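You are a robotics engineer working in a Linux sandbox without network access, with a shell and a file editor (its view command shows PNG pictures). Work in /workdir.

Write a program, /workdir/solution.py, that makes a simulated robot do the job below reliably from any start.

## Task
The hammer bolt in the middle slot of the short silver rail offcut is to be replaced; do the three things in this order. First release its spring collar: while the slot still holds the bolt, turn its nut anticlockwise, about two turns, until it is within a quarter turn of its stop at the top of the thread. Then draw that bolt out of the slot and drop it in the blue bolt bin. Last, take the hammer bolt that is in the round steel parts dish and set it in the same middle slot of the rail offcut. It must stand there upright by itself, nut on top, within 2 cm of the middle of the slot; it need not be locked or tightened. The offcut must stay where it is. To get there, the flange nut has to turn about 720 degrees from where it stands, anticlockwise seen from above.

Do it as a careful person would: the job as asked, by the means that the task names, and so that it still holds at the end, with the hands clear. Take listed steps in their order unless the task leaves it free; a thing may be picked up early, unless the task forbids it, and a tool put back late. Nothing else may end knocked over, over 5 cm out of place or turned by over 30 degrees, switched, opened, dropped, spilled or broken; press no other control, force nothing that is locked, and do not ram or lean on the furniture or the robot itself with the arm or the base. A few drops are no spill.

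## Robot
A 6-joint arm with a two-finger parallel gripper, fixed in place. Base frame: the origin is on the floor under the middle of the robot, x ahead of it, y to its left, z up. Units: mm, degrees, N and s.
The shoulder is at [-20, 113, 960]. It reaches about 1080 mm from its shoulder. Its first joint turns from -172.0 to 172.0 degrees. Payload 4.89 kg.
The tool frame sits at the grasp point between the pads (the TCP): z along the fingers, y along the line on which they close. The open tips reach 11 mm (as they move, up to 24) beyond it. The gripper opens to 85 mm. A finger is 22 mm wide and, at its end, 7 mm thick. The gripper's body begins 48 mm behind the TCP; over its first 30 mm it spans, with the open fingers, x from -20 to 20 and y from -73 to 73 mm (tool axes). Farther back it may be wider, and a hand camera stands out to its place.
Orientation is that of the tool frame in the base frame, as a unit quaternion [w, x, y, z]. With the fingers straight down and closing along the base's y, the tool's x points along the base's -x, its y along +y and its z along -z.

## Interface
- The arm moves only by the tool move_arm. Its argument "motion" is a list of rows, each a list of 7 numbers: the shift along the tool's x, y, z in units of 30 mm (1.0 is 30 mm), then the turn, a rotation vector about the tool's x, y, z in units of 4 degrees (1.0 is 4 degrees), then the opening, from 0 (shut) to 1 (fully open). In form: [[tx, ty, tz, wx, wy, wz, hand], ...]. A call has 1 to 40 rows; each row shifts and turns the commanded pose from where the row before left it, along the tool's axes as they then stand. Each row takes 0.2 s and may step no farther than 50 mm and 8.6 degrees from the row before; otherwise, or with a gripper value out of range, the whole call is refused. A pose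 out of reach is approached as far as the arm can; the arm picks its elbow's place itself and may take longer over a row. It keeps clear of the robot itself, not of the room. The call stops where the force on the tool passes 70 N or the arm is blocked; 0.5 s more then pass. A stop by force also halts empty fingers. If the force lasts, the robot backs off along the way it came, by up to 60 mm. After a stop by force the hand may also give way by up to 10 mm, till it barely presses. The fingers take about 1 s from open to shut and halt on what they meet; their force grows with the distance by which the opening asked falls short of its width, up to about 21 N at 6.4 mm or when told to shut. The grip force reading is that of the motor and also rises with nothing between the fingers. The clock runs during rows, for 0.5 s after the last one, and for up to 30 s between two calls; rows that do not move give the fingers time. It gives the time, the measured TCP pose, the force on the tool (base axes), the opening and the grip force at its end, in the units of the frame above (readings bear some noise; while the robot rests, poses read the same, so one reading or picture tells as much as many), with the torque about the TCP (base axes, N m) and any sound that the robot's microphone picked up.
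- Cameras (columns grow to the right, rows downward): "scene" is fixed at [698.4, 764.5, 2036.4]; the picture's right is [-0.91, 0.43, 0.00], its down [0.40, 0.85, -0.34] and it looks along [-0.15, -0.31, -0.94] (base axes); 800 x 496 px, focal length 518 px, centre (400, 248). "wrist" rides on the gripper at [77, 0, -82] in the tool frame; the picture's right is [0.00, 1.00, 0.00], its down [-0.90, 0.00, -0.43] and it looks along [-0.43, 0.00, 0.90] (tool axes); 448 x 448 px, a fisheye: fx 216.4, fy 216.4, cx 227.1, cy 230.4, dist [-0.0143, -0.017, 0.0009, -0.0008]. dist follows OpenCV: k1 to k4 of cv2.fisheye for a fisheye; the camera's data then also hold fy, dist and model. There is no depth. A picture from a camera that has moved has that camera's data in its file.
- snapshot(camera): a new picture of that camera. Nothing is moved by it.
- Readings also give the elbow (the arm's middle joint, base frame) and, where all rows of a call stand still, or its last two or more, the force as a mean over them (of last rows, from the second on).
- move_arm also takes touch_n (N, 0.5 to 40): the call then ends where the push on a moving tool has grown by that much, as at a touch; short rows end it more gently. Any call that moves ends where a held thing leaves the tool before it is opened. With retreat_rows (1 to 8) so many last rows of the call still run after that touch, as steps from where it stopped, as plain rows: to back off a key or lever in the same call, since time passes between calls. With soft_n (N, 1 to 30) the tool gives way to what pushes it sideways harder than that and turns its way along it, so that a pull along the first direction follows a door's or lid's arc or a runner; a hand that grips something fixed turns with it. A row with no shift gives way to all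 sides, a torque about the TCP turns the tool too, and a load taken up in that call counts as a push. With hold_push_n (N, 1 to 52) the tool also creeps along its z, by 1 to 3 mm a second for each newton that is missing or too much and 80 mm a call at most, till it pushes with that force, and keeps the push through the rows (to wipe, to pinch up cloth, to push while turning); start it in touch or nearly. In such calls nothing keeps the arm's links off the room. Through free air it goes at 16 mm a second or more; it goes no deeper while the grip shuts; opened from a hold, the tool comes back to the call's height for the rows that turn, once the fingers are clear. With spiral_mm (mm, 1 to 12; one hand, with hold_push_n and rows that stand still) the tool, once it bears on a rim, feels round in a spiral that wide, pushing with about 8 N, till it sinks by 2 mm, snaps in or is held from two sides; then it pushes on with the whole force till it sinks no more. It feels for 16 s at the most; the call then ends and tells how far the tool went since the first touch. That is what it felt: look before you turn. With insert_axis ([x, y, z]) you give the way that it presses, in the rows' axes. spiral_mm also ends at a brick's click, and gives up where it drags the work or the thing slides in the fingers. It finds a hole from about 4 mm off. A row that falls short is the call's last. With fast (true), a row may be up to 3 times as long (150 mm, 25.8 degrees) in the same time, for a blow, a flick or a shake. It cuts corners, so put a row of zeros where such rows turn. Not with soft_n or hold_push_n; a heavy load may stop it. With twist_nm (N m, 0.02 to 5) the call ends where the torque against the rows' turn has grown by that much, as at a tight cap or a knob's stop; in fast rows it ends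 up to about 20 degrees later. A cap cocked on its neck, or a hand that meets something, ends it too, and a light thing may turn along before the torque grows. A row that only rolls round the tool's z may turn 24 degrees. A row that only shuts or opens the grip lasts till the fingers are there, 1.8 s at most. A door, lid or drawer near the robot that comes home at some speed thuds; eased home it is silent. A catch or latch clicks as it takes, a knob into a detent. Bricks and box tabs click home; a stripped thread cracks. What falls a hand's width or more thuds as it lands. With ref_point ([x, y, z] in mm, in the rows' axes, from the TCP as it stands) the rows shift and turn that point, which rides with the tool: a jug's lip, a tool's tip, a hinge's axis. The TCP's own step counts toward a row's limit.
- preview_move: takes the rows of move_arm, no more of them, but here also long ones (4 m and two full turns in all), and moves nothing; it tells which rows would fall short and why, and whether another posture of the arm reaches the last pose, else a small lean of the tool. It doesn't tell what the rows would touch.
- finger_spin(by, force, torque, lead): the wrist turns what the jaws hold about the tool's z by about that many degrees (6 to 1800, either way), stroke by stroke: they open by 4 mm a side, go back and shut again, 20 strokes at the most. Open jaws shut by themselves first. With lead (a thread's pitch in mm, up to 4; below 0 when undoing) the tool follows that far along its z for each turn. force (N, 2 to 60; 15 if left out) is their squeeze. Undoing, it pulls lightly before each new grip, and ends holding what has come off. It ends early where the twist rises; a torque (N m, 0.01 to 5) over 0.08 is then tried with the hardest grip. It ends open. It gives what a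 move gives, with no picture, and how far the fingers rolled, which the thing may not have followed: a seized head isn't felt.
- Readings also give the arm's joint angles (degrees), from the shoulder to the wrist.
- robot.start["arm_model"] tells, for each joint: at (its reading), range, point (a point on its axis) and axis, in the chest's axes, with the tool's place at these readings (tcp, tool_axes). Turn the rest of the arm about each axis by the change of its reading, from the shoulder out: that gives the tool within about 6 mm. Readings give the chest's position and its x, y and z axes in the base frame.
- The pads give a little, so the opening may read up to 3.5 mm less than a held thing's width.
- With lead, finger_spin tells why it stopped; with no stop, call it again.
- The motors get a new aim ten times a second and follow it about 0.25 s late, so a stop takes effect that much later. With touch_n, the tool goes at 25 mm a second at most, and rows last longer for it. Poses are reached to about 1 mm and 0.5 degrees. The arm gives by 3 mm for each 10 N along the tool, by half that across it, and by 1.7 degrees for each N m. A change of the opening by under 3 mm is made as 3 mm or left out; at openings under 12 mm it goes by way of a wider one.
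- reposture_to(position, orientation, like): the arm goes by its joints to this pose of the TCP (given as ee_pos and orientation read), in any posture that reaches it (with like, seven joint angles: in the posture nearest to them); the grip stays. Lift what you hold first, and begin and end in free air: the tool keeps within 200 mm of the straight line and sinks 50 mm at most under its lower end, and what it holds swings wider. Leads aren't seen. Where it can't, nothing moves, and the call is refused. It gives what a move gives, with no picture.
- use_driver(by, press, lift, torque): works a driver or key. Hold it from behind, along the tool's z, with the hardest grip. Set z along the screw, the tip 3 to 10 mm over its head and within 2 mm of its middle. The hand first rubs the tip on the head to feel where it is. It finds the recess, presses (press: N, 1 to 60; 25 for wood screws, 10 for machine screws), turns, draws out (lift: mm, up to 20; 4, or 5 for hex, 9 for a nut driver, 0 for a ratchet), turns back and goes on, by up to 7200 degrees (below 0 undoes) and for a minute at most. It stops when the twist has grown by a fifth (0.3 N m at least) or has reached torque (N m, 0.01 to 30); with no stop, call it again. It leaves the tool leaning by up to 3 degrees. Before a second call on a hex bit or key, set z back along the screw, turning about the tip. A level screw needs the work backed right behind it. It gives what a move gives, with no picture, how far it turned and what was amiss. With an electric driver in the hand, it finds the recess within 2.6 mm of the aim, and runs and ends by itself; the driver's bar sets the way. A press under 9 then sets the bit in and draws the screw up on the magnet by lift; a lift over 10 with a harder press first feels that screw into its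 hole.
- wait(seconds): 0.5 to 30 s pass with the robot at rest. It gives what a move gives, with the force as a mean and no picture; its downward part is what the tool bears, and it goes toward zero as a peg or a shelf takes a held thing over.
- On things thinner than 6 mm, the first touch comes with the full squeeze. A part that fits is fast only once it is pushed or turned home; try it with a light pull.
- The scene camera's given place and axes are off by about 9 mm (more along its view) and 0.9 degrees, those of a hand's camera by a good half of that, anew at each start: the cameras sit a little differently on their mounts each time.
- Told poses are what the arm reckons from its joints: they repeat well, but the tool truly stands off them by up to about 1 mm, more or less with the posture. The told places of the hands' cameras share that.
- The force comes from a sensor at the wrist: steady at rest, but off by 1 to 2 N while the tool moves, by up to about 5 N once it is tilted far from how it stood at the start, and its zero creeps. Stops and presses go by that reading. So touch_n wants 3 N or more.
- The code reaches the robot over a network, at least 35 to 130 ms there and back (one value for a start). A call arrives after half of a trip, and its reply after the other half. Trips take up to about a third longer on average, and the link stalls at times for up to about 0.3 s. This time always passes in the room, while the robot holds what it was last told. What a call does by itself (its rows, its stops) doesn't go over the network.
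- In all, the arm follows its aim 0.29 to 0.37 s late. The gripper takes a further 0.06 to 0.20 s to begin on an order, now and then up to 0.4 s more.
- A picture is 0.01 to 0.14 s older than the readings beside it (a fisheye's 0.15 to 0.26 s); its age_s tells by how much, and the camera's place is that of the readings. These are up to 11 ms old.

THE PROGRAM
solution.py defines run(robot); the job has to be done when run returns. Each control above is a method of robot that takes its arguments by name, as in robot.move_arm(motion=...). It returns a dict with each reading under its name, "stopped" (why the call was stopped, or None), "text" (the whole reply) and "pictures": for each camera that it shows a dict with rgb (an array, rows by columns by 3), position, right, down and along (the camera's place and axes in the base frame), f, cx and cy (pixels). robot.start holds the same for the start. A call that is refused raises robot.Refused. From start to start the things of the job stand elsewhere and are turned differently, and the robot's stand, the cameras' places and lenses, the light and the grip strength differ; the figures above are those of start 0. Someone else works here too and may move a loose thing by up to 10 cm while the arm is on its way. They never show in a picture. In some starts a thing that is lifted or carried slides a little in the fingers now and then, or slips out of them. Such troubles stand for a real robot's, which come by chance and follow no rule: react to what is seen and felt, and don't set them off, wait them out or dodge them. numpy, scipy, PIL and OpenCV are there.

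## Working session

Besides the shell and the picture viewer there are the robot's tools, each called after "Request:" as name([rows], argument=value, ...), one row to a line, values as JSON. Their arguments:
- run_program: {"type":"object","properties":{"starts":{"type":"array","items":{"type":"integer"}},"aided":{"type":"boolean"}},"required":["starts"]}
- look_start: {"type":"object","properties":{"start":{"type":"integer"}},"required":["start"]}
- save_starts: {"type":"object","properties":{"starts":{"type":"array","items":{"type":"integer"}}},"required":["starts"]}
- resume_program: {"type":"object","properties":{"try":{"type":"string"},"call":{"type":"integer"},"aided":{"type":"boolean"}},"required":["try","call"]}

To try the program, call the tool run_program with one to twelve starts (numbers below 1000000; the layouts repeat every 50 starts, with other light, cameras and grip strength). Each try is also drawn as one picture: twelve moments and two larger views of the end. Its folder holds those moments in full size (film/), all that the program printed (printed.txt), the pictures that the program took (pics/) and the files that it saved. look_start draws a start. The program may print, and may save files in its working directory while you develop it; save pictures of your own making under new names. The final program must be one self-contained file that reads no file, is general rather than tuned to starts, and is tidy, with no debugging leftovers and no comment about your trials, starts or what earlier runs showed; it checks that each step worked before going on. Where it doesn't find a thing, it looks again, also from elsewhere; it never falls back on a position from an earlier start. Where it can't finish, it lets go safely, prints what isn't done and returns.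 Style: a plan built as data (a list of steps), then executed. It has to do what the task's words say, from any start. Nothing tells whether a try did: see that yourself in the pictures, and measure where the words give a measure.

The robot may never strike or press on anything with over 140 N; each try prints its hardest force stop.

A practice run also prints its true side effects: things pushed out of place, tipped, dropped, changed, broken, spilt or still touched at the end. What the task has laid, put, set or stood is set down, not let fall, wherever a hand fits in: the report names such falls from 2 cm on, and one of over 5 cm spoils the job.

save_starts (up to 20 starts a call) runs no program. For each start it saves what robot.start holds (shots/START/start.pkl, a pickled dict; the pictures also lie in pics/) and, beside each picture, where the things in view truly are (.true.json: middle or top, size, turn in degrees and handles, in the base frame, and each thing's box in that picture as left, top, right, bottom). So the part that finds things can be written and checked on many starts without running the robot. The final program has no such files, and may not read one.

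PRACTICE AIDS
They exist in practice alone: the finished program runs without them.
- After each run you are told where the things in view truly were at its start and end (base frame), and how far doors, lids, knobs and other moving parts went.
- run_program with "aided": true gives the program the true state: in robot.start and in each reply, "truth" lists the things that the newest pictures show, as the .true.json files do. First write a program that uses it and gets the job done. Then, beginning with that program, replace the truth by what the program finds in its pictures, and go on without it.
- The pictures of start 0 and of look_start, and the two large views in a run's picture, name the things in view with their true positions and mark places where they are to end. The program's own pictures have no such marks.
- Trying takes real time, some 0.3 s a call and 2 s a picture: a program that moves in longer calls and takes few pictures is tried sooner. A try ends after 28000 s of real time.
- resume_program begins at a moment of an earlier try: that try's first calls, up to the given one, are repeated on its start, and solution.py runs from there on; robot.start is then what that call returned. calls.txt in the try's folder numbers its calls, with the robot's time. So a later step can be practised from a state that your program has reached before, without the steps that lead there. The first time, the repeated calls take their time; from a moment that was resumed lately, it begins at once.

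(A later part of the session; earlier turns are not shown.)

```bash
cd /workdir && for s in 0 2 3; do grep -E "DROPPED|# inspect|# changes" runs/018_start$s/trace.txt | cut -c1-150 | awk '!s[$0]++' | head -12; echo; done; grep -n "DROPPED" runs/018_start2/trace.txt; awk '/DROPPED old/{f=1} f' runs/018_start2/trace.txt | grep -v "snap\|^# >" | cut -c1-170 | sed -n '14,62p'
```

```text
# DROPPED old [ 691.9  511.9 1109.2]
# inspect [692. 512. 885.] None
# changes [ 692.  512. 1109.] [[656.0, 508.0, 863.0], [420.0, 796.0, 863.0], [372.0, 724.0, 963.0]]
# inspect [656. 508. 885.] None
# inspect [420. 796. 885.] None
# inspect [372. 724. 985.] None

# DROPPED old [ 428.2  621.7 1082.5]
# inspect [428. 622. 885.] None
# changes [ 428.  622. 1082.] [[388.0, 742.0, 863.0], [300.0, 678.0, 963.0], [288.0, 802.0, 863.0]]
# inspect [388. 742. 885.] (array([371.1, 740.5, 863.4]), np.False_, -73)
# inspect [371. 740. 885.] (array([389.3, 748.3, 864. ]), np.False_, -97)
# inspect [422. 441. 899.] (array([420.2, 440.4, 899. ]), np.True_, 1)
# DROPPED new [ 404.6  463.2 1059.5]
# inspect [280. 691. 974.] None
# inspect [405. 463. 899.] (array([404.5, 464. , 899. ]), np.True_, -1)
# inspect [356. 523. 885.] (array([362. , 517.6, 884.6]), np.True_, 98)
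# inspect [362. 518. 885.] (array([360.1, 520.4, 887.1]), np.True_, 85)
# inspect [410. 454. 899.] (array([406.3, 457.8, 899.3]), np.True_, -2)

# DROPPED old [ 475.7  593.5 1079.7]
# inspect [476. 594. 885.] (array([477.5, 593.5, 884.1]), np.True_, 36)
# inspect [512. 517. 885.] (array([510.1, 519.9, 884. ]), np.True_, 37)
# inspect [370. 442. 899.] (array([369.3, 440.4, 897.9]), np.True_, -180)
# DROPPED new [ 350.4  521.3 1073.5]
# inspect [319. 661. 974.] None
# inspect [350. 521. 885.] None
# changes [ 350.  521. 1074.] [[338.0, 589.0, 862.0], [378.0, 441.0, 876.0], [414.0, 493.0, 876.0], [326.0, 649.0, 962.0], [338.0, 741.0, 862.0]]
# inspect [338. 589. 885.] None
# inspect [378. 441. 899.] None
# inspect [414. 493. 899.] None
# inspect [326. 649. 985.] None

65:# DROPPED old [ 428.2  621.7 1082.5]
208:# DROPPED new [ 404.6  463.2 1059.5]
# inspect [428. 622. 885.] None
72 3 [-23.0, 0.0, -63.3, 0.0, 0.0, 0.0] 85 > t 176.6 [430.6, 613.8, 1055.3] az 108.3 tilt 19.9 F [-1.9, 0.0, -1.1] Mz -0.11 w 85.1 0.1 j6 -65.1  
73 19 [332.3, -143.3, -322.0, 13.9, 10.0, 108.7] 85 > t 181.2 [359.8, 139.2, 1305.0] az -0.2 tilt 0.2 F [-0.3, -0.2, -0.6] Mz 0.0 w 85.1 0.0 j6 1.3  
74 2 [-2.3, 0.2, 0.4, 0.0, 0.0, 0.0] 85 > t 182.3 [362.7, 139.6, 1303.9] az -0.1 tilt 0.2 F [0.0, 0.2, -0.5] Mz -0.01 w 85.1 0.0 j6 1.3  
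# changes [ 428.  622. 1082.] [[388.0, 742.0, 863.0], [300.0, 678.0, 963.0], [288.0, 802.0, 863.0]]
77 20 [221.5, 571.8, 178.9, 7.2, -18.1, 43.4] 70 > t 187.3 [384.4, 747.4, 1055.2] az -43.5 tilt 19.9 F [1.6, -1.0, -0.2] Mz 0.02 w 69.9 0.1 j6 107.1  
78 2 [1.5, -1.5, -0.4, 0.0, 0.0, 0.0] 70 > t 188.5 [382.5, 747.5, 1055.4] az -43.5 tilt 19.9 F [1.7, -0.5, -0.2] Mz -0.01 w 69.9 0.0 j6 107.2  
79 5 [38.4, 0.0, 105.6, 0.0, 0.0, 0.0] 70 > t 190.2 [382.2, 747.8, 942.6] az -43.5 tilt 19.9 F [1.6, -0.3, 0.9] Mz 0.0 w 69.9 0.1 j6 107.3  
81 9 [-0.2, -5.5, 0.1, -13.2, 0.0, -37.8] 70 > t 192.8 [380.8, 742.5, 943.0] az -3.7 tilt 19.9 F [1.5, -0.2, 0.2] Mz 0.04 w 69.9 0.0 j6 64.8  
83 22 [-0.6, -11.8, 0.2, -28.4, 0.0, -117.0] 70 > t 198.1 [391.8, 734.0, 942.9] az 116.4 tilt 20.1 F [-1.9, 0.4, -0.1] Mz -0.09 w 69.9 0.0 j6 -64.5  
85 28 [4.8, 18.5, -25.0, 27.8, -0.0, 157.8] 70 > t 211.6 [365.5, 745.8, 968.1] az -42.3 tilt 20.1 F [1.2, -0.1, 0.7] Mz -0.02 w 69.9 0.1 j6 107.1  
87 4 [-29.9, -0.0, -82.1, 0.0, 0.0, 0.0] 70 > t 213.2 [365.7, 745.1, 1055.3] az -42.3 tilt 20.1 F [1.4, -0.2, 0.1] Mz -0.02 w 69.9 0.1 j6 107.1  
88 9 [-0.2, -5.5, 0.1, -13.2, 0.0, -37.8] 70 > t 215.7 [363.6, 740.4, 1055.4] az -2.3 tilt 20.1 F [0.9, -0.4, -0.6] Mz 0.06 w 69.9 0.2 j6 64.6  
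89 4 [35.0, 0.0, 96.2, 0.0, 0.0, 0.0] 70 > t 217.3 [363.1, 741.1, 952.1] az -2.4 tilt 20.2 F [1.7, -0.6, 0.0] Mz 0.06 w 69.9 0.0 j6 64.7  
91 22 [-4.1, -11.8, -14.3, -28.4, 0.0, -117.0] 70 > t 222.5 [375.3, 732.5, 967.7] az 117.5 tilt 20.0 F [-2.3, 0.5, -0.6] Mz -0.1 w 69.9 0.1 j6 -64.7  
# inspect [388. 742. 885.] (array([371.1, 740.5, 863.4]), np.False_, -73)
93 16 [-14.8, -1.8, 48.2, 1.2, 26.8, 82.6] 66 > t 226.9 [372.5, 751.4, 920.0] az 38.0 tilt 17.9 F [-0.6, 0.2, 0.9] Mz 0.02 w 65.9 0.0 j6 17.5  
94 6 10 [-12.4, -0.0, 38.0, -0.0, 0.0, -0.0] 66 > t 229.7 [372.4, 751.1, 879.8] az 38.0 tilt 17.9 F [-1.1, 0.4, 0.4] Mz 0.05 w 65.9 0.1 j6 17.5  
95 1 [0.0, 0.0, 0.0, 0.0, 0.0, 0.0] 0 > t 231.9 [372.9, 751.4, 880.9] az 38.0 tilt 17.8 F [-1.1, 0.4, 3.1] Mz 0.03 w 48.5 20.5 j6 17.4  
96 8 17 [-75.8, 0.0, -25.7, 0.0, 0.0, 0.0] 0 > t 234.0 [394.3, 767.1, 880.5] az 38.0 tilt 17.8 F [-1.9, 1.1, 2.7] Mz 0.04 w 36.5 20.4 j6 16.9  {'out of reach, approached 
97 8 11 [-51.1, 1.5, -16.9, 0.0, 0.0, 0.0] 0 > t 235.1 [396.9, 767.7, 880.4] az 38.0 tilt 17.6 F [-2.7, -0.8, 3.6] Mz 0.05 w 36.5 19.8 j6 16.6  {'out of reach, approached
98 8 11 [-48.8, 2.6, -16.2, 0.0, 0.0, 0.0] 0 > t 236.3 [399.1, 769.2, 879.8] az 38.0 tilt 17.0 F [-2.6, 0.5, 3.8] Mz 0.03 w 36.5 19.6 j6 16.6  {'out of reach, approached 
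99 1 [0.0, 0.0, 0.0, 0.0, 0.0, 0.0] 46 > t 237.4 [400.0, 769.0, 878.8] az 38.0 tilt 17.0 F [-1.0, 0.2, 0.7] Mz 0.02 w 46.0 0.0 j6 16.6  
100 7 [32.4, 8.2, -171.5, -5.0, -15.1, -1.7] 46 > t 239.6 [399.4, 769.2, 1053.6] az 38.9 tilt 6.0 F [-1.1, 0.8, -0.4] Mz -0.01 w 46.0 0.1 j6 16.4  
101 14 [-101.8, -395.8, -100.3, 5.6, -4.3, 11.0] 46 > t 243.2 [707.2, 491.7, 1134.6] az 27.7 tilt 2.1 F [-0.7, -0.1, -0.2] Mz 0.01 w 46.0 0.1 j6 0.1  
103 2 [0.0, 0.0, 0.0, 0.0, 0.0, 0.0] 46 > t 245.7 [706.9, 491.9, 1134.6] az 27.7 tilt 2.1 F [-0.4, 0.2, -0.7] Mz 0.0 w 46.0 0.1 j6 0.1  
105 11 [0.0, 0.0, 0.0, -0.0, -0.0, -70.0] 46 > t 248.7 [706.7, 491.9, 1134.5] az 97.5 tilt 1.8 F [-0.4, 0.1, 0.0] Mz 0.01 w 46.0 0.0 j6 -69.8  
107 20 [0.0, 0.0, 0.0, 0.0, 0.0, 140.0] 46 > t 253.6 [706.9, 492.0, 1134.5] az -42.5 tilt 1.9 F [0.2, 0.3, 0.4] Mz 0.0 w 46.0 0.1 j6 70.2  
109 14 [429.0, -43.5, 7.5, 1.9, -19.3, -0.1] 70 > t 257.2 [365.8, 746.3, 1053.4] az -42.7 tilt 20.2 F [1.6, -0.1, -0.1] Mz -0.01 w 69.9 0.0 j6 107.6  
110 2 [-0.2, -0.7, -1.7, 0.0, 0.0, 0.0] 70 > t 258.4 [364.9, 746.3, 1055.6] az -42.7 tilt 20.1 F [1.3, 0.1, 0.0] Mz -0.02 w 69.9 0.0 j6 107.6  
111 4 [29.9, -0.0, 82.1, 0.0, 0.0, 0.0] 70 > t 259.9 [365.0, 746.7, 968.4] az -42.7 tilt 20.2 F [1.2, -0.3, 0.9] Mz 0.03 w 69.9 0.1 j6 107.6  
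113 4 [-29.9, 0.0, -82.1, 0.0, 0.0, 0.0] 70 > t 261.5 [365.0, 746.5, 1055.9] az -42.7 tilt 20.1 F [0.8, 0.0, 0.0] Mz -0.02 w 69.9 0.1 j6 107.5  
114 9 [-0.2, -5.5, 0.1, -13.2, 0.0, -37.8] 70 > t 264.1 [362.5, 741.6, 1055.4] az -2.4 tilt 19.9 F [1.5, -0.3, 0.0] Mz 0.05 w 69.9 0.0 j6 64.8  
115 4 [35.0, -0.0, 96.2, 0.0, 0.0, 0.0] 70 > t 265.6 [363.2, 741.1, 953.0] az -2.6 tilt 19.9 F [1.6, -0.4, 0.4] Mz 0.06 w 69.9 0.0 j6 64.7  
117 22 [-4.1, -11.8, -14.3, -28.4, 0.0, -117.0] 70 > t 270.8 [375.3, 733.6, 968.5] az 117.5 tilt 20.0 F [-3.0, 0.2, -0.8] Mz -0.16 w 69.9 0.0 j6 -64.7  
119 22 [-7.7, 1.6, 27.1, 28.5, -0.0, 117.8] 70 > t 282.5 [381.4, 749.0, 943.6] az -3.1 tilt 20.1 F [1.0, -0.4, -0.1] Mz 0.05 w 69.9 0.0 j6 64.4  
121 12 [-0.4, -7.9, 0.1, -18.8, -0.0, -57.0] 70 > t 285.7 [385.4, 741.6, 943.6] az 56.5 tilt 19.9 F [-1.0, 0.0, -1.2] Mz -0.03 w 69.9 0.0 j6 0.3  
123 12 [-0.4, -7.9, 0.1, -18.8, 0.0, -57.0] 70 > t 288.9 [393.0, 740.9, 942.9] az 116.4 tilt 20.0 F [-2.1, 0.1, -0.7] Mz -0.12 w 69.9 0.1 j6 -64.2  
# inspect [371. 740. 885.] (array([389.3, 748.3, 864. ]), np.False_, -97)
125 9 [-2.9, 1.8, 27.1, 5.7, 18.9, 33.7] 46 > t 292.0 [389.2, 748.6, 917.5] az 82.7 tilt 0.2 F [-0.9, -0.3, 0.2] Mz 0.01 w 46.0 0.1 j6 -26.0  
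126 6 10 [0.0, 0.0, 40.0, 0.0, 0.0, 0.0] 46 > t 294.8 [389.0, 748.9, 877.8] az 82.8 tilt 0.2 F [-0.3, 0.1, 0.5] Mz 0.02 w 46.0 0.2 j6 -26.0  
127 1 [0.0, 0.0, 0.0, 0.0, 0.0, 0.0] 0 > t 296.3 [389.1, 748.8, 877.8] az 82.7 tilt 0.2 F [0.2, 0.0, 0.7] Mz 0.01 w 25.6 20.7 j6 -26.0  
128 2 [0.0, 0.0, 0.0, 0.0, 0.0, 0.0] 0 > t 297.4 [389.0, 748.9, 877.8] az 82.8 tilt 0.2 F [-0.1, 0.1, 0.6] Mz 0.02 w 25.6 21.1 j6 -26.0  
129 10 10 [0.0, 0.0, -28.0, 0.0, 0.0, 0.0] 0 > t 300.2 [389.1, 748.7, 905.5] az 82.8 tilt 0.2 F [-0.8, 0.9, -1.7] Mz -0.03 w 25.6 20.8 j6 -26.0  
130 6 [0.0, 0.0, -150.4, 0.0, 0.0, 0.0] 0 > t 302.1 [389.4, 748.9, 1056.0] az 82.8 tilt 0.2 F [-0.1, 0.1, -1.6] Mz -0.02 w 25.6 21.2 j6 -26.0  
131 13 [43.9, -390.2, -77.4, 0.9, -1.7, 55.3] 0 > t 305.5 [706.0, 491.1, 1135.9] az 27.4 tilt 1.8 F [-0.2, 0.3, -1.5] Mz -0.01 w 25.6 20.7 j6 0.4  
133 4 [9.3, 3.9, 79.8, -0.0, 2.0, -0.3] 0 > t 308.7 [697.1, 491.3, 1056.8] az 27.9 tilt 0.3 F [-0.1, 0.3, -0.5] Mz 0.0 w 25.6 20.8 j6 0.2  
134 2 [-1.7, 0.3, 1.7, 0.0, 0.0, 0.0] 0 > t 309.8 [698.8, 493.1, 1054.1] az 27.9 tilt 0.3 F [-0.4, 0.3, -1.2] Mz 0.0 w 25.6 20.8 j6 0.3  
135 6 23 [0.0, 0.0, 115.0, 0.0, 0.0, 0.0] 0 > t 315.1 [699.2, 493.1, 939.7] az 27.9 tilt 0.3 F [-0.5, -0.3, -0.5] Mz 0.01 w 25.6 20.9 j6 0.2  
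```

```bash
cd /workdir; ls; wc -l src/*.py; cat build.sh; cat src/a_head.py src/b_arm.py
```

```text
a.txt
aided1.py
b.txt
base.py
build.sh
dev.py
drop.py
ed.py
exp1.py
exp2.py
geo.py
lib.py
mont.py
mounts007.pkl
pics
reach.py
runs
shots
solution.py
src
src_v1
start0
t1.py
t10.py
t11.py
t12.py
t13.py
t14.py
t15.py
t16.py
t17.py
t18.py
t19.py
t2.py
t20.py
t21.py
t22.py
t23.py
t24.py
t25.py
t26.py
t27.py
t28.py
t29.py
t3.py
t30.py
t4.py
t5.py
t6.py
t7.py
t8.py
t9.py
trace.py
v
  128 src/a_head.py
  111 src/b_arm.py
  158 src/c_view.py
  120 src/d_things.py
  148 src/e_bolt.py
  154 src/f_cell.py
  415 src/g_job.py
   56 src/h_plan.py
 1290 total
#!/bin/sh
cd /workdir && cat src/[a-y]_*.py "$@" > solution.py && python -c "import ast;ast.parse(open('solution.py').read())"
"""Replace the hammer bolt in the middle slot of the rail offcut.

Lengths are in mm and angles in degrees, in the robot's base frame unless a name says otherwise.
"""
import copy
import itertools
from functools import cached_property
from typing import Callable, NamedTuple

import cv2
import numpy as np
from scipy import ndimage
from scipy.spatial import ConvexHull
from scipy.spatial.transform import Rotation

UP = np.array([0.0, 0.0, 1.0])

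# The hand.
FINGERTIP = 24.1            # how far the shut fingers reach past the TCP
FINGER_HALF_WIDTH = 11.0
WRIST_EYE = np.array([77.0, 0.0, -82.0])
WORK_OPENING = 46.0
VIEWING_LEAN = 20           # lets the wrist camera see a held bolt's head past its washer
LOST_HOLD = "left the tool"

# The bolt, from its foot up.
FLANGE_HEIGHT = 35.0        # with the nut at its stop
STUD_TOP = 51.7
FREE_SHANK = 16.3           # how far under the flange the fingertips stay clear of the washer
LYING_TILT = 103.0          # it lies on the rims of its washer and its flange
SEAT_DEPTH = 11.0           # how far the foot lies under the rail's top when the washer rests on it
FLANGE_WIDTH = 25.5
FLATS_WIDTH = 18.0
HEAD_LENGTH = 34.0
PITCH = 1.75
NUT_TRAVEL = 720.0          # to the stop, roughly

# The bench.
USUAL_BENCH_HEIGHT = 850.0  # only a first guess: the height is felt
TRAVEL_HEIGHT = 205.0       # over the bench
REACH = 1120.0
HOVER_RADIUS = 880.0

# Shifts across the slot and twists with which a bolt that catches is lifted again.
SHAKES = [(0, 0), (0, -3), (0.8, -3), (-0.8, -3), (0, -7), (1.5, 0), (-1.5, 0), (0, 4)]
# Sideways shifts of the head's near and far end to try at the slot, the likeliest first.
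PECKS = sorted(itertools.product(np.arange(-2, 3) * 1.2, np.arange(-3, 4) * 1.2),
               key=lambda ends: np.hypot(ends[0] / 0.7, ends[1] / 1.1))

# Pictures.
FAINT_EDGE = 0.05           # change of log brightness per pixel
UNSEEN_SUPPORT = 0.4
GOOD_MATCH = 0.48
BOLT_MATCH = 0.28


class Trouble(Exception):
    """A step can't be finished."""


# ---------------------------------------------------------------- geometry

def wrap(angle, period=360.0):
    return (angle + period / 2) % period - period / 2


def heading(angle):
    return np.array([np.cos(np.radians(angle)), np.sin(np.radians(angle)), 0.0])


def bearing(vector):
    return float(np.degrees(np.arctan2(vector[1], vector[0])))


def turn(rotvec):
    return Rotation.from_rotvec(rotvec, degrees=True).as_matrix()


def rotvec_of(matrix):
    return Rotation.from_matrix(matrix).as_rotvec(degrees=True)


def at_height(point, z):
    return np.array([point[0], point[1], z], float)


def fingers_down(azimuth, lean=0.0):
    """Tool axes with the camera behind the azimuth and the fingers leaning towards it."""
    return turn(UP * azimuth) @ np.diag([-1.0, 1.0, -1.0]) @ turn([0, -lean, 0])


def swing_to(direction):
    """The shortest turn that takes the vertical to this direction, as a rotation vector."""
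    axis = np.cross(UP, direction)
    size = np.linalg.norm(axis)
    return axis / max(size, 1e-9) * np.degrees(np.arctan2(size, direction[2]))


def split(axes):
    """Tool axes as an azimuth and a swing away from straight down."""
    swing = swing_to(-axes[:, 2])
    return bearing(-(turn(-swing) @ axes)[:, 0]), swing


def lowest_fingertip(place, axes):
    return place[2] + FINGERTIP * axes[2, 2] - FINGER_HALF_WIDTH * abs(axes[2, 0])


def grip_pose(point, azimuth, lean, depth):
    """The tool's pose with the point on its axis, this far past the TCP."""
    axes = fingers_down(azimuth, lean)
    return point - depth * axes[:, 2], axes


def flange_grip(flange, azimuth, lean, under=FREE_SHANK):
    """The tool's pose with a flange on its axis and the lowest fingertip this far under it."""
    axes = fingers_down(azimuth, lean)
    return grip_pose(flange, azimuth, lean, (under + lowest_fingertip(np.zeros(3), axes)) / axes[2, 2])


def hand_points(opening):
    """Corners of the fingers, knuckles, palm, camera and wrist, in the tool's axes."""
    half = opening / 2
    sections = [(-11, 11, half + 7, FINGERTIP), (-11, 11, half + 12, 5), (-12, 12, half + 18, -14),
                (-16, 16, half + 32, -28), (-20, 20, 58 + 0.35 * half, -48), (-38, 38, 58 + 0.35 * half, -78),
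                (62, 95, 15, -74), (-70, 100, 22, -105), (-50, 50, 50, -150), (-70, 70, 70, -210)]
    return np.array([(x, y, z) for back, front, side, z in sections
                     for x in np.linspace(back, front, 3) for y in np.linspace(-side, side, 5)])
# ---------------------------------------------------------------- the arm

class Arm:
    """Moves the tool to poses in the base frame and keeps track of the commanded pose."""

    FULL_OPENING = 85.0
    ELBOW_RESERVE = 9.0
    TURN_STEP = 7.5

    def __init__(self, robot):
        self.robot = robot
        self.reading = robot.start
        self.aim, self.aim_axes = self.place, self.axes
        self.arrived = True
        self.opening = min(self.width, self.FULL_OPENING)
        model = robot.start["arm_model"]
        column, shoulder, _, elbow, wrist, _, flange = np.array(model["point"])
        across, tool_z = np.array(model["axis"][1]), np.array(model["tool_axes"])[:, 2]
        tcp, hinge = np.array(model["tcp"]), np.array(model["axis"][5])
        self.column = column + robot.start["chest position"]
        self.side_offset = (flange - column) @ across
        self.wrist_link = abs((flange - wrist) @ hinge)
        self.hand_length = (tcp - wrist) @ tool_z
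        links = (np.cross(elbow - shoulder, across), np.cross(wrist - elbow, across))
        self.longest_span = sum(map(np.linalg.norm, links)) - self.ELBOW_RESERVE

    @property
    def place(self):
        return np.array(self.reading["ee_pos"], float)

    @property
    def axes(self):
        return Rotation.from_quat(np.roll(self.reading["orientation"], -1)).as_matrix()

    @property
    def width(self):
        return self.reading["gripper_width"]

    @property
    def hand(self):
        return self.place, self.axes, self.width

    def outward(self, place):
        """The azimuth at which the last joint stands in the middle of its range."""
        offset = np.asarray(place, float) - self.column
        return bearing(offset) - np.degrees(np.arcsin(self.side_offset / max(np.hypot(*offset[:2]), 200)))

    def reaches(self, place, axes):
        wrist = place - self.hand_length * axes[:, 2]
        out = heading(self.outward(wrist))
        link = np.cross(axes[:, 2], np.cross(UP, out))
        link *= np.copysign(self.wrist_link, link @ out) / np.linalg.norm(link)
        span = wrist - link - self.column
        return np.hypot(span @ out, span[2]) < self.longest_span

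    def within_reach(self, place, axes):
        """These axes, leaned outward as far as is needed to reach the place."""
        hinge = np.cross(heading(self.outward(place)), UP)
        leaned = [turn(hinge * lean) @ axes for lean in range(0, 60, 2)]
        return next((a for a in leaned if self.reaches(place, a)), leaned[-1])

    def line(self, place, axes, step):
        """Waypoints on a straight line, turning the way round that the last joint allows."""
        (first, swing0), (last, swing1) = split(self.aim_axes), split(axes)
        out0, out1 = self.outward(self.aim), self.outward(place)
        first, last = out0 + wrap(first - out0), out1 + wrap(last - out1)
        angle = abs(last - first) + np.linalg.norm(swing1 - swing0)
        count = int(np.ceil(max(1, np.linalg.norm(place - self.aim) / step, angle / self.TURN_STEP)))
        return [(self.aim + share * (place - self.aim),
                 turn(swing0 + share * (swing1 - swing0)) @ fingers_down(first + share * (last - first)))
                for share in np.arange(1, count + 1) / count]

    def _follow(self, waypoints, **options):
        """Runs through the waypoints. Returns why it was stopped, or None."""
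        poses = [(self.aim, self.aim_axes), *waypoints]
        rows = [[*(a.T @ (q - p) / 30), *(rotvec_of(a.T @ b) / 4), self.opening / self.FULL_OPENING]
                for (p, a), (q, b) in zip(poses, waypoints)]
        for start in range(0, len(rows), 40):
            self.reading = self.robot.move_arm(motion=np.array(rows[start:start + 40]).tolist(), **options)
            if self.reading["stopped"]:
                break
        stopped, (place, axes) = self.reading["stopped"], waypoints[-1]
        askew = np.linalg.norm(rotvec_of(self.axes.T @ axes)) > 1.0
        self.arrived = not stopped and not askew and np.linalg.norm(self.place - place) < 1.8
        self.aim = place if self.arrived else self.place
        self.aim_axes = self.axes if askew or "measured one" in (stopped or "") else axes
        return stopped

    def move(self, place, axes=None, step=35.0, **options):
        """Goes to the pose in a straight line. Returns why it was stopped, or None."""
        place = np.asarray(place, float)
        axes = self.aim_axes if axes is None else axes
        settle = [] if options else [(place, axes)]
        for _ in range(3):
            stopped = self._follow(self.line(place, axes, step) + settle, **options)
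            if stopped or self.arrived:
                return stopped
        raise Trouble("the arm can't reach a pose")

    def swivel(self, centre, angle, rise=0.0, **options):
        """Turns the hand about the vertical through a centre, anticlockwise seen from above."""
        count = int(np.ceil(abs(angle) / self.TURN_STEP))
        shares = np.arange(1, count + 1) / count
        return self._follow([(centre + turn(UP * angle * s) @ (self.aim - centre) + UP * rise * s,
                              turn(UP * angle * s) @ self.aim_axes) for s in shares], **options)

    def open_to(self, opening):
        """Opens or shuts the fingers on the spot. Returns the width they come to."""
        self.opening = opening
        self.reading = self.robot.move_arm(motion=[[0.0] * 6 + [opening / self.FULL_OPENING]])
        return self.width
```

```bash
cd /workdir; cat src/c_view.py src/d_things.py
```

```text
# ---------------------------------------------------------------- pictures

class Camera:
    """A picture with the lens that took it, and with the hand's pose if it is the wrist's."""

    def __init__(self, picture, hand=None):
        self.lens = picture
        self.told_place = np.array(picture["position"], float)
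        self.told_axes = np.column_stack([picture[name] for name in ("right", "down", "along")])
        self.hand = hand
        self.rgb = cv2.GaussianBlur(picture["rgb"].astype(np.float32), (0, 0), 0.6)
        self.tones = np.log(self.rgb + 25.0)
        self.warmth = self.tones[..., 0] - self.tones[..., 2]
        self.remount(np.zeros(6))

    def remount(self, mount):
        """Corrects the told pose by a shift and a turn in the camera's own axes."""
        self.place = self.told_place + self.told_axes @ mount[:3]
        self.axes = self.told_axes @ turn(mount[3:])
        return self

    def in_tool_axes(self):
        """The same picture, with the tool's axes taking the place of the base frame."""
        (place, axes, width), moved = self.hand, copy.copy(self)
        moved.place, moved.axes = (self.place - place) @ axes, axes.T @ self.axes
        moved.hand = (np.zeros(3), np.eye(3), width)
        return moved

    def project(self, points):
        x, y, z = np.moveaxis((points - self.place) @ self.axes, -1, 0)
        radius = np.hypot(x, y) + 1e-9
        if self.lens.get("model") == "fisheye":
            angle = np.minimum(np.arctan2(radius, z), 1.4)
            scale = angle * np.polyval([*self.lens["dist"][::-1], 1.0], angle ** 2) / radius
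        else:
            scale = 1.0 / np.maximum(z, 1.0)
        return np.stack([self.lens["cx"] + self.lens["f"] * scale * x,
                         self.lens["cy"] + self.lens.get("fy", self.lens["f"]) * scale * y], -1)

    def shows(self, points):
        """Which points lie inside the picture and are not hidden by the hand."""
        pixels, size = self.project(points), np.array(self.rgb.shape[1::-1])
        shown = ((pixels > 2) & (pixels < size - 3)).all(-1)
        if self.hand is not None:
            place, axes, width = self.hand
            shown &= np.linalg.norm(pixels - size / 2, axis=-1) < size[1] / 2 - 10
            eye, rays = (self.place - place) @ axes, (points - self.place) @ axes
            for face in (FINGER_HALF_WIDTH, -FINGER_HALF_WIDTH):
                share = (face - eye[0]) / np.minimum(rays[..., 0], -1e-6)
                y, z = (eye[k] + share * rays[..., k] for k in (1, 2))
                blocked = (z < FINGERTIP + 3) & (abs(y) > width / 2 - 2) | (z < -35)
                shown &= ~(blocked & (share < 1))
        return shown

    @cached_property
    def edges(self):
        return edge_field(self.tones, 1.0)

    def agreement(self, points, steps):
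        """For rows of edge points, how much the picture's edges run the same way (-1 to 1)."""
        pixels = self.project(points)
        along = (self.project(points + steps) - pixels) @ [1, 1j]
        expected = -along ** 2 / (abs(along) ** 2 + 1e-12)
        return (sample(self.edges, pixels) @ [1, -1j] * expected).real * self.shows(points)


def sample(image, pixels):
    pixels = pixels.astype(np.float32)
    return cv2.remap(image, pixels[..., 0], pixels[..., 1], cv2.INTER_LINEAR, borderMode=cv2.BORDER_REPLICATE)


def edge_field(tones, blur):
    """Each pixel's edge as a vector: twice its gradient's angle, and a length of up to 1."""
    down, right = np.gradient(tones, axis=(0, 1))
    field = ((right + 1j * down) ** 2).sum(-1)
    field /= abs(field) + FAINT_EDGE ** 2
    return cv2.GaussianBlur(np.dstack([field.real, field.imag]).astype(np.float32), (0, 0), blur)


class Outline:
    """Points along a thing's edges (count, corners), each with a short step along its edge."""

    def __init__(self, *curves):
        points, steps, labels = [], [], []
        for label, (count, curve) in enumerate(curves):
            curve = np.asarray(curve, float)
            run = np.r_[0, np.cumsum(np.linalg.norm(np.diff(curve, axis=0), axis=1))]
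            marks = (np.arange(count) + 0.5) * run[-1] / count
            here, ahead = (np.column_stack([np.interp(marks + lead, run, c) for c in curve.T])
                           for lead in (-0.2, 0.2))
            points.append((here + ahead) / 2), steps.append(ahead - here), labels.append([label] * count)
        self.points, self.steps, self.labels = map(np.concatenate, (points, steps, labels))

    def at(self, place, axes):
        return self.points @ axes.T + place, self.steps @ axes.T


def arc(centre, radius, first=0.0, last=360.0):
    return np.array(centre) + radius * np.array([heading(a) for a in np.linspace(first, last, 48)])


def rectangle(centre, length, width):
    corners = [(1, 1), (-1, 1), (-1, -1), (1, -1), (1, 1)]
    return np.array(centre) + np.array([(x * length / 2, y * width / 2, 0) for x, y in corners])


def find_edges(camera, points, steps, reach):
    """Looks across each edge point for the nearest strong edge, up to reach pixels away.

    Returns the pixels found, the directions looked along and how distinct each edge is (0 to 1).
    """
    pixels = camera.project(points)
    along = camera.project(points + steps) - pixels
    along /= np.linalg.norm(along, axis=1, keepdims=True) + 1e-9
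    across = along[:, ::-1] * [1, -1]
    offsets = np.arange(-reach - 1, reach + 1.1, 0.25)
    lines = pixels[:, None] + offsets[:, None] * across[:, None]
    profile = sum(sample(camera.tones, lines + side * along[:, None]) for side in (-1, 0, 1)) / 3
    slope = np.linalg.norm(ndimage.gaussian_filter1d(profile, 2.0, axis=1, order=1), axis=2) * 4
    peaks = (slope[:, 1:-1] >= slope[:, :-2]) & (slope[:, 1:-1] > slope[:, 2:]) & (abs(offsets[1:-1]) <= reach)
    strength = np.where(peaks, slope[:, 1:-1] ** 2 / (slope[:, 1:-1] ** 2 + FAINT_EDGE ** 2), 0.0)
    best = np.argmax(strength * np.exp(-0.5 * (offsets[1:-1] / reach) ** 2), axis=1)
    rows = np.arange(len(points))
    before, peak, after = (slope[rows, best + k] for k in range(3))
    shift = offsets[best + 1] + 0.125 * (after - before) / np.maximum(2 * peak - before - after, 1e-6)
    weight = strength[rows, best] * camera.shows(points)
    return pixels + np.where(weight > 0, shift, 0.0)[:, None] * across, across, weight


def fit_edges(arrange, guess, spread, reaches):
    """Adjusts a guess until the edges it predicts lie on the edges in the pictures.

    arrange(values) lists (camera, points, steps); spread is how far each value may be off.
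    Returns the values and, for each picture, how well each point is borne out (0 to 1, nan if hidden).
    """
    guess = np.asarray(guess, float)
    values = guess

    def misses(values, found):
        return [((camera.project(points) - pixels) * across).sum(1)
                for (camera, points, _), (pixels, across, _) in zip(arrange(values), found)]

    for reach in reaches:
        found = [find_edges(*part, reach) for part in arrange(values)]
        distinct = np.concatenate([weight for _, _, weight in found])
        for _ in range(4):
            miss = np.concatenate(misses(values, found))
            slopes = np.column_stack([np.concatenate(misses(values + 0.01 * step, found)) - miss
                                      for step in np.diag(spread)]) / 0.01
            weight = 0.3 * distinct / (1 + (miss / (0.35 * reach)) ** 2)
            normal = slopes.T @ (weight[:, None] * slopes) + np.eye(len(values))
            pull = slopes.T @ (weight * miss) + (values - guess) / spread
            values = values - np.linalg.solve(normal, pull) * spread
    support = [np.where(camera.shows(points), weight * np.exp(-0.5 * miss ** 2), np.nan)
               for (camera, points, _), (_, _, weight), miss in zip(arrange(values), found, misses(values, found))]
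    return values, support


# ---------------------------------------------------------------- the things on the bench

class Kind(NamedTuple):
    """A thing's shape and look. Its own origin is the middle of its top."""
    name: str
    size: tuple             # length, width, height
    rounding: float         # radius of its corners seen from above
    floor: float            # height over the bench of the face that a bolt would rest on
    outline: Outline
    warmth: tuple           # range of log(red / blue)
    period: float           # of the yaws to search
    lookalikes: tuple = (0,)

    @property
    def height(self):
        return self.size[2]

    def beside(self, pose, points):
        """How far the points lie outside the thing seen from above (negative: inside)."""
        over = abs((points - pose.place) @ pose.axes)[..., :2] - np.array(self.size[:2]) / 2 + self.rounding
        return np.linalg.norm(np.maximum(over, 0), axis=-1) + np.minimum(over.max(-1), 0) - self.rounding


class Pose(NamedTuple):
    place: np.ndarray
    yaw: float

    @property
    def axes(self):
        return turn(UP * self.yaw)


STEEL, BLUE = (-0.35, 0.35), (-9.0, -0.3)
OFFCUT = Kind("rail offcut", (300, 100, 100), 0, 100, Outline(
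    *((12, [(x, 0, 0), (x, y, 0)]) for x in (-150, 150) for y in (-46, 46)),
    *((24, [(-148, y, 0), (148, y, 0)]) for y in (-48.3, 48.3)),
    *((40, rectangle((x, 0, 0), 44.5, 14)) for x in (-100, 100)),
    (24, arc((-50, 0, 0), 8.25)), (24, arc((50, 0, 0), 6.3))), STEEL, 180, (0, 180))
BIN = Kind("bolt bin", (235, 150, 125), 0, 4, Outline(
    (40, [(116, -72, 0), (116, 72, 0)]), *((50, [(-115, y, 0), (115, y, 0)]) for y in (-74, 74))), BLUE, 360)
DISH = Kind("parts dish", (150, 150, 42), 75, 14, Outline(
    *((30, arc((0, 0, 0), 74.5, a, a + 90)) for a in range(0, 360, 90))), STEEL, 1)
KINDS = (OFFCUT, BIN, DISH)


def propose(camera, kind, centre, radius, cell=3.0, count=4):
    """The likeliest poses of a thing round a centre, by its edges and colour in a plan view."""
    half = int(np.linalg.norm(kind.outline.points, axis=1).max() / cell) + 2
    ticks = np.arange(-int(radius / cell) - half, int(radius / cell) + half + 1) * cell
    ground = centre + np.stack(np.broadcast_arrays(ticks, ticks[:, None], 0.0), -1)
    pixels, shown = camera.project(ground), camera.shows(ground)
    warmth = sample(camera.warmth, pixels)
    coloured = (shown & (warmth > kind.warmth[0]) & (warmth < kind.warmth[1])).astype(np.float32)
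    likely = cv2.blur(coloured, (half, half))[half:-half, half:-half] > 0.3
    if not likely.any():
        return []
    window = tuple(slice(span.min(), span.max() + 2 * half + 1) for span in np.nonzero(likely))
    ground, pixels, shown, coloured = (layer[window] for layer in (ground, pixels, shown, coloured))
    edges = edge_field(sample(camera.tones, pixels), 0.8) * shown[..., None]
    best, best_yaw = 0.0, 0.0
    for yaw in np.arange(0, kind.period, 4.0):
        points, steps = kind.outline.at(0, turn(UP * yaw))
        cells = np.rint(points[:, :2] / cell).astype(np.int32) + half
        pattern = np.zeros((2 * half + 1,) * 2, complex)
        np.add.at(pattern, (cells[:, 1], cells[:, 0]), -np.exp(2j * np.arctan2(steps[:, 1], steps[:, 0])))
        pattern = (np.dstack([pattern.real, pattern.imag]) / len(cells)).astype(np.float32)
        area = cv2.fillConvexPoly(np.zeros(pattern.shape[:2], np.float32), cv2.convexHull(cells), 1.0)
        score = (cv2.matchTemplate(edges, pattern, cv2.TM_CCORR)
                 * cv2.matchTemplate(coloured, area / area.sum(), cv2.TM_CCORR))
        best, best_yaw = np.maximum(best, score), np.where(score > best, yaw, best_yaw)
    peaks = np.argwhere((best == ndimage.maximum_filter(best, int(40 / cell))) & (best > 0.1))
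    peaks = sorted(map(tuple, peaks), key=lambda peak: -best[peak])[:count]
    return [Pose(ground[row + half, col + half], best_yaw[row, col]) for row, col in peaks]


def refine(camera, kind, pose, height_spread):
    """Fits a thing's outline. Returns how well the picture bears it out (0 to 1) and its pose."""
    def posed(values):
        return Pose(pose.place + values[:3], pose.yaw + values[3])

    def arrange(values):
        fitted = posed(values)
        return [(camera, *kind.outline.at(fitted.place, fitted.axes))]

    values, (support,) = fit_edges(arrange, np.zeros(4), [10, 10, height_spread, 4], (9, 6, 4, 3, 2, 2))
    fitted, labels = posed(values), kind.outline.labels
    edges = np.bincount(labels, np.nan_to_num(support, nan=UNSEEN_SUPPORT)) / np.bincount(labels)
    inside = fitted.place + np.outer([0.3, 0.6, 0.85], kind.outline.points @ fitted.axes.T).reshape(-1, 3)
    warmth = sample(camera.warmth, camera.project(inside[None]))[0][camera.shows(inside)]
    coloured = np.sum((warmth > kind.warmth[0]) & (warmth < kind.warmth[1])) / max(len(warmth), 1)
    return np.exp(np.log(edges + 0.01).mean()) * min(coloured / 0.8, 1.0), fitted


def sightings(camera, kind, centre, radius, height_spread):
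    """Where a picture may show the thing, the best match first."""
    found = []
    for pose in propose(camera, kind, centre, radius):
        ray = (pose.place - camera.place) / (pose.place - camera.place)[2]
        for rise in (-height_spread, 0, height_spread):
            found += [refine(camera, kind, Pose(pose.place + rise * ray, pose.yaw + turned), height_spread)
                      for turned in kind.lookalikes]
    return sorted(found, key=lambda sighting: -sighting[0])


def calibrate(views, top):
    """Finds the wrist camera's mount and the offcut's pose from (camera, sighting) pairs all round it."""
    system = np.vstack([np.column_stack([np.eye(3)[:, :2], -camera.told_axes]) for camera, _ in views])
    seen = np.concatenate([pose.place - UP * top for _, pose in views])
    x, y, *shift = np.linalg.lstsq(system, seen, rcond=None)[0]

    def arrange(values):
        edges = OFFCUT.outline.at(np.r_[values[6:8], top], turn(UP * values[8]))
        return [(camera.remount(values[:6]), *edges) for camera, _ in views]

    fits = [fit_edges(arrange, [*shift, 0, 0, 0, x, y, views[0][1].yaw + turned],
                      [4, 4, 6, 1, 1, 1, 3, 3, 2], (6, 4, 3, 2, 2)) for turned in OFFCUT.lookalikes]
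    values, support = max(fits, key=lambda fit: np.nanmean(fit[1]))
    return min(map(np.nanmean, support)), values[:6], Pose(np.r_[values[6:8], top], values[8])
```

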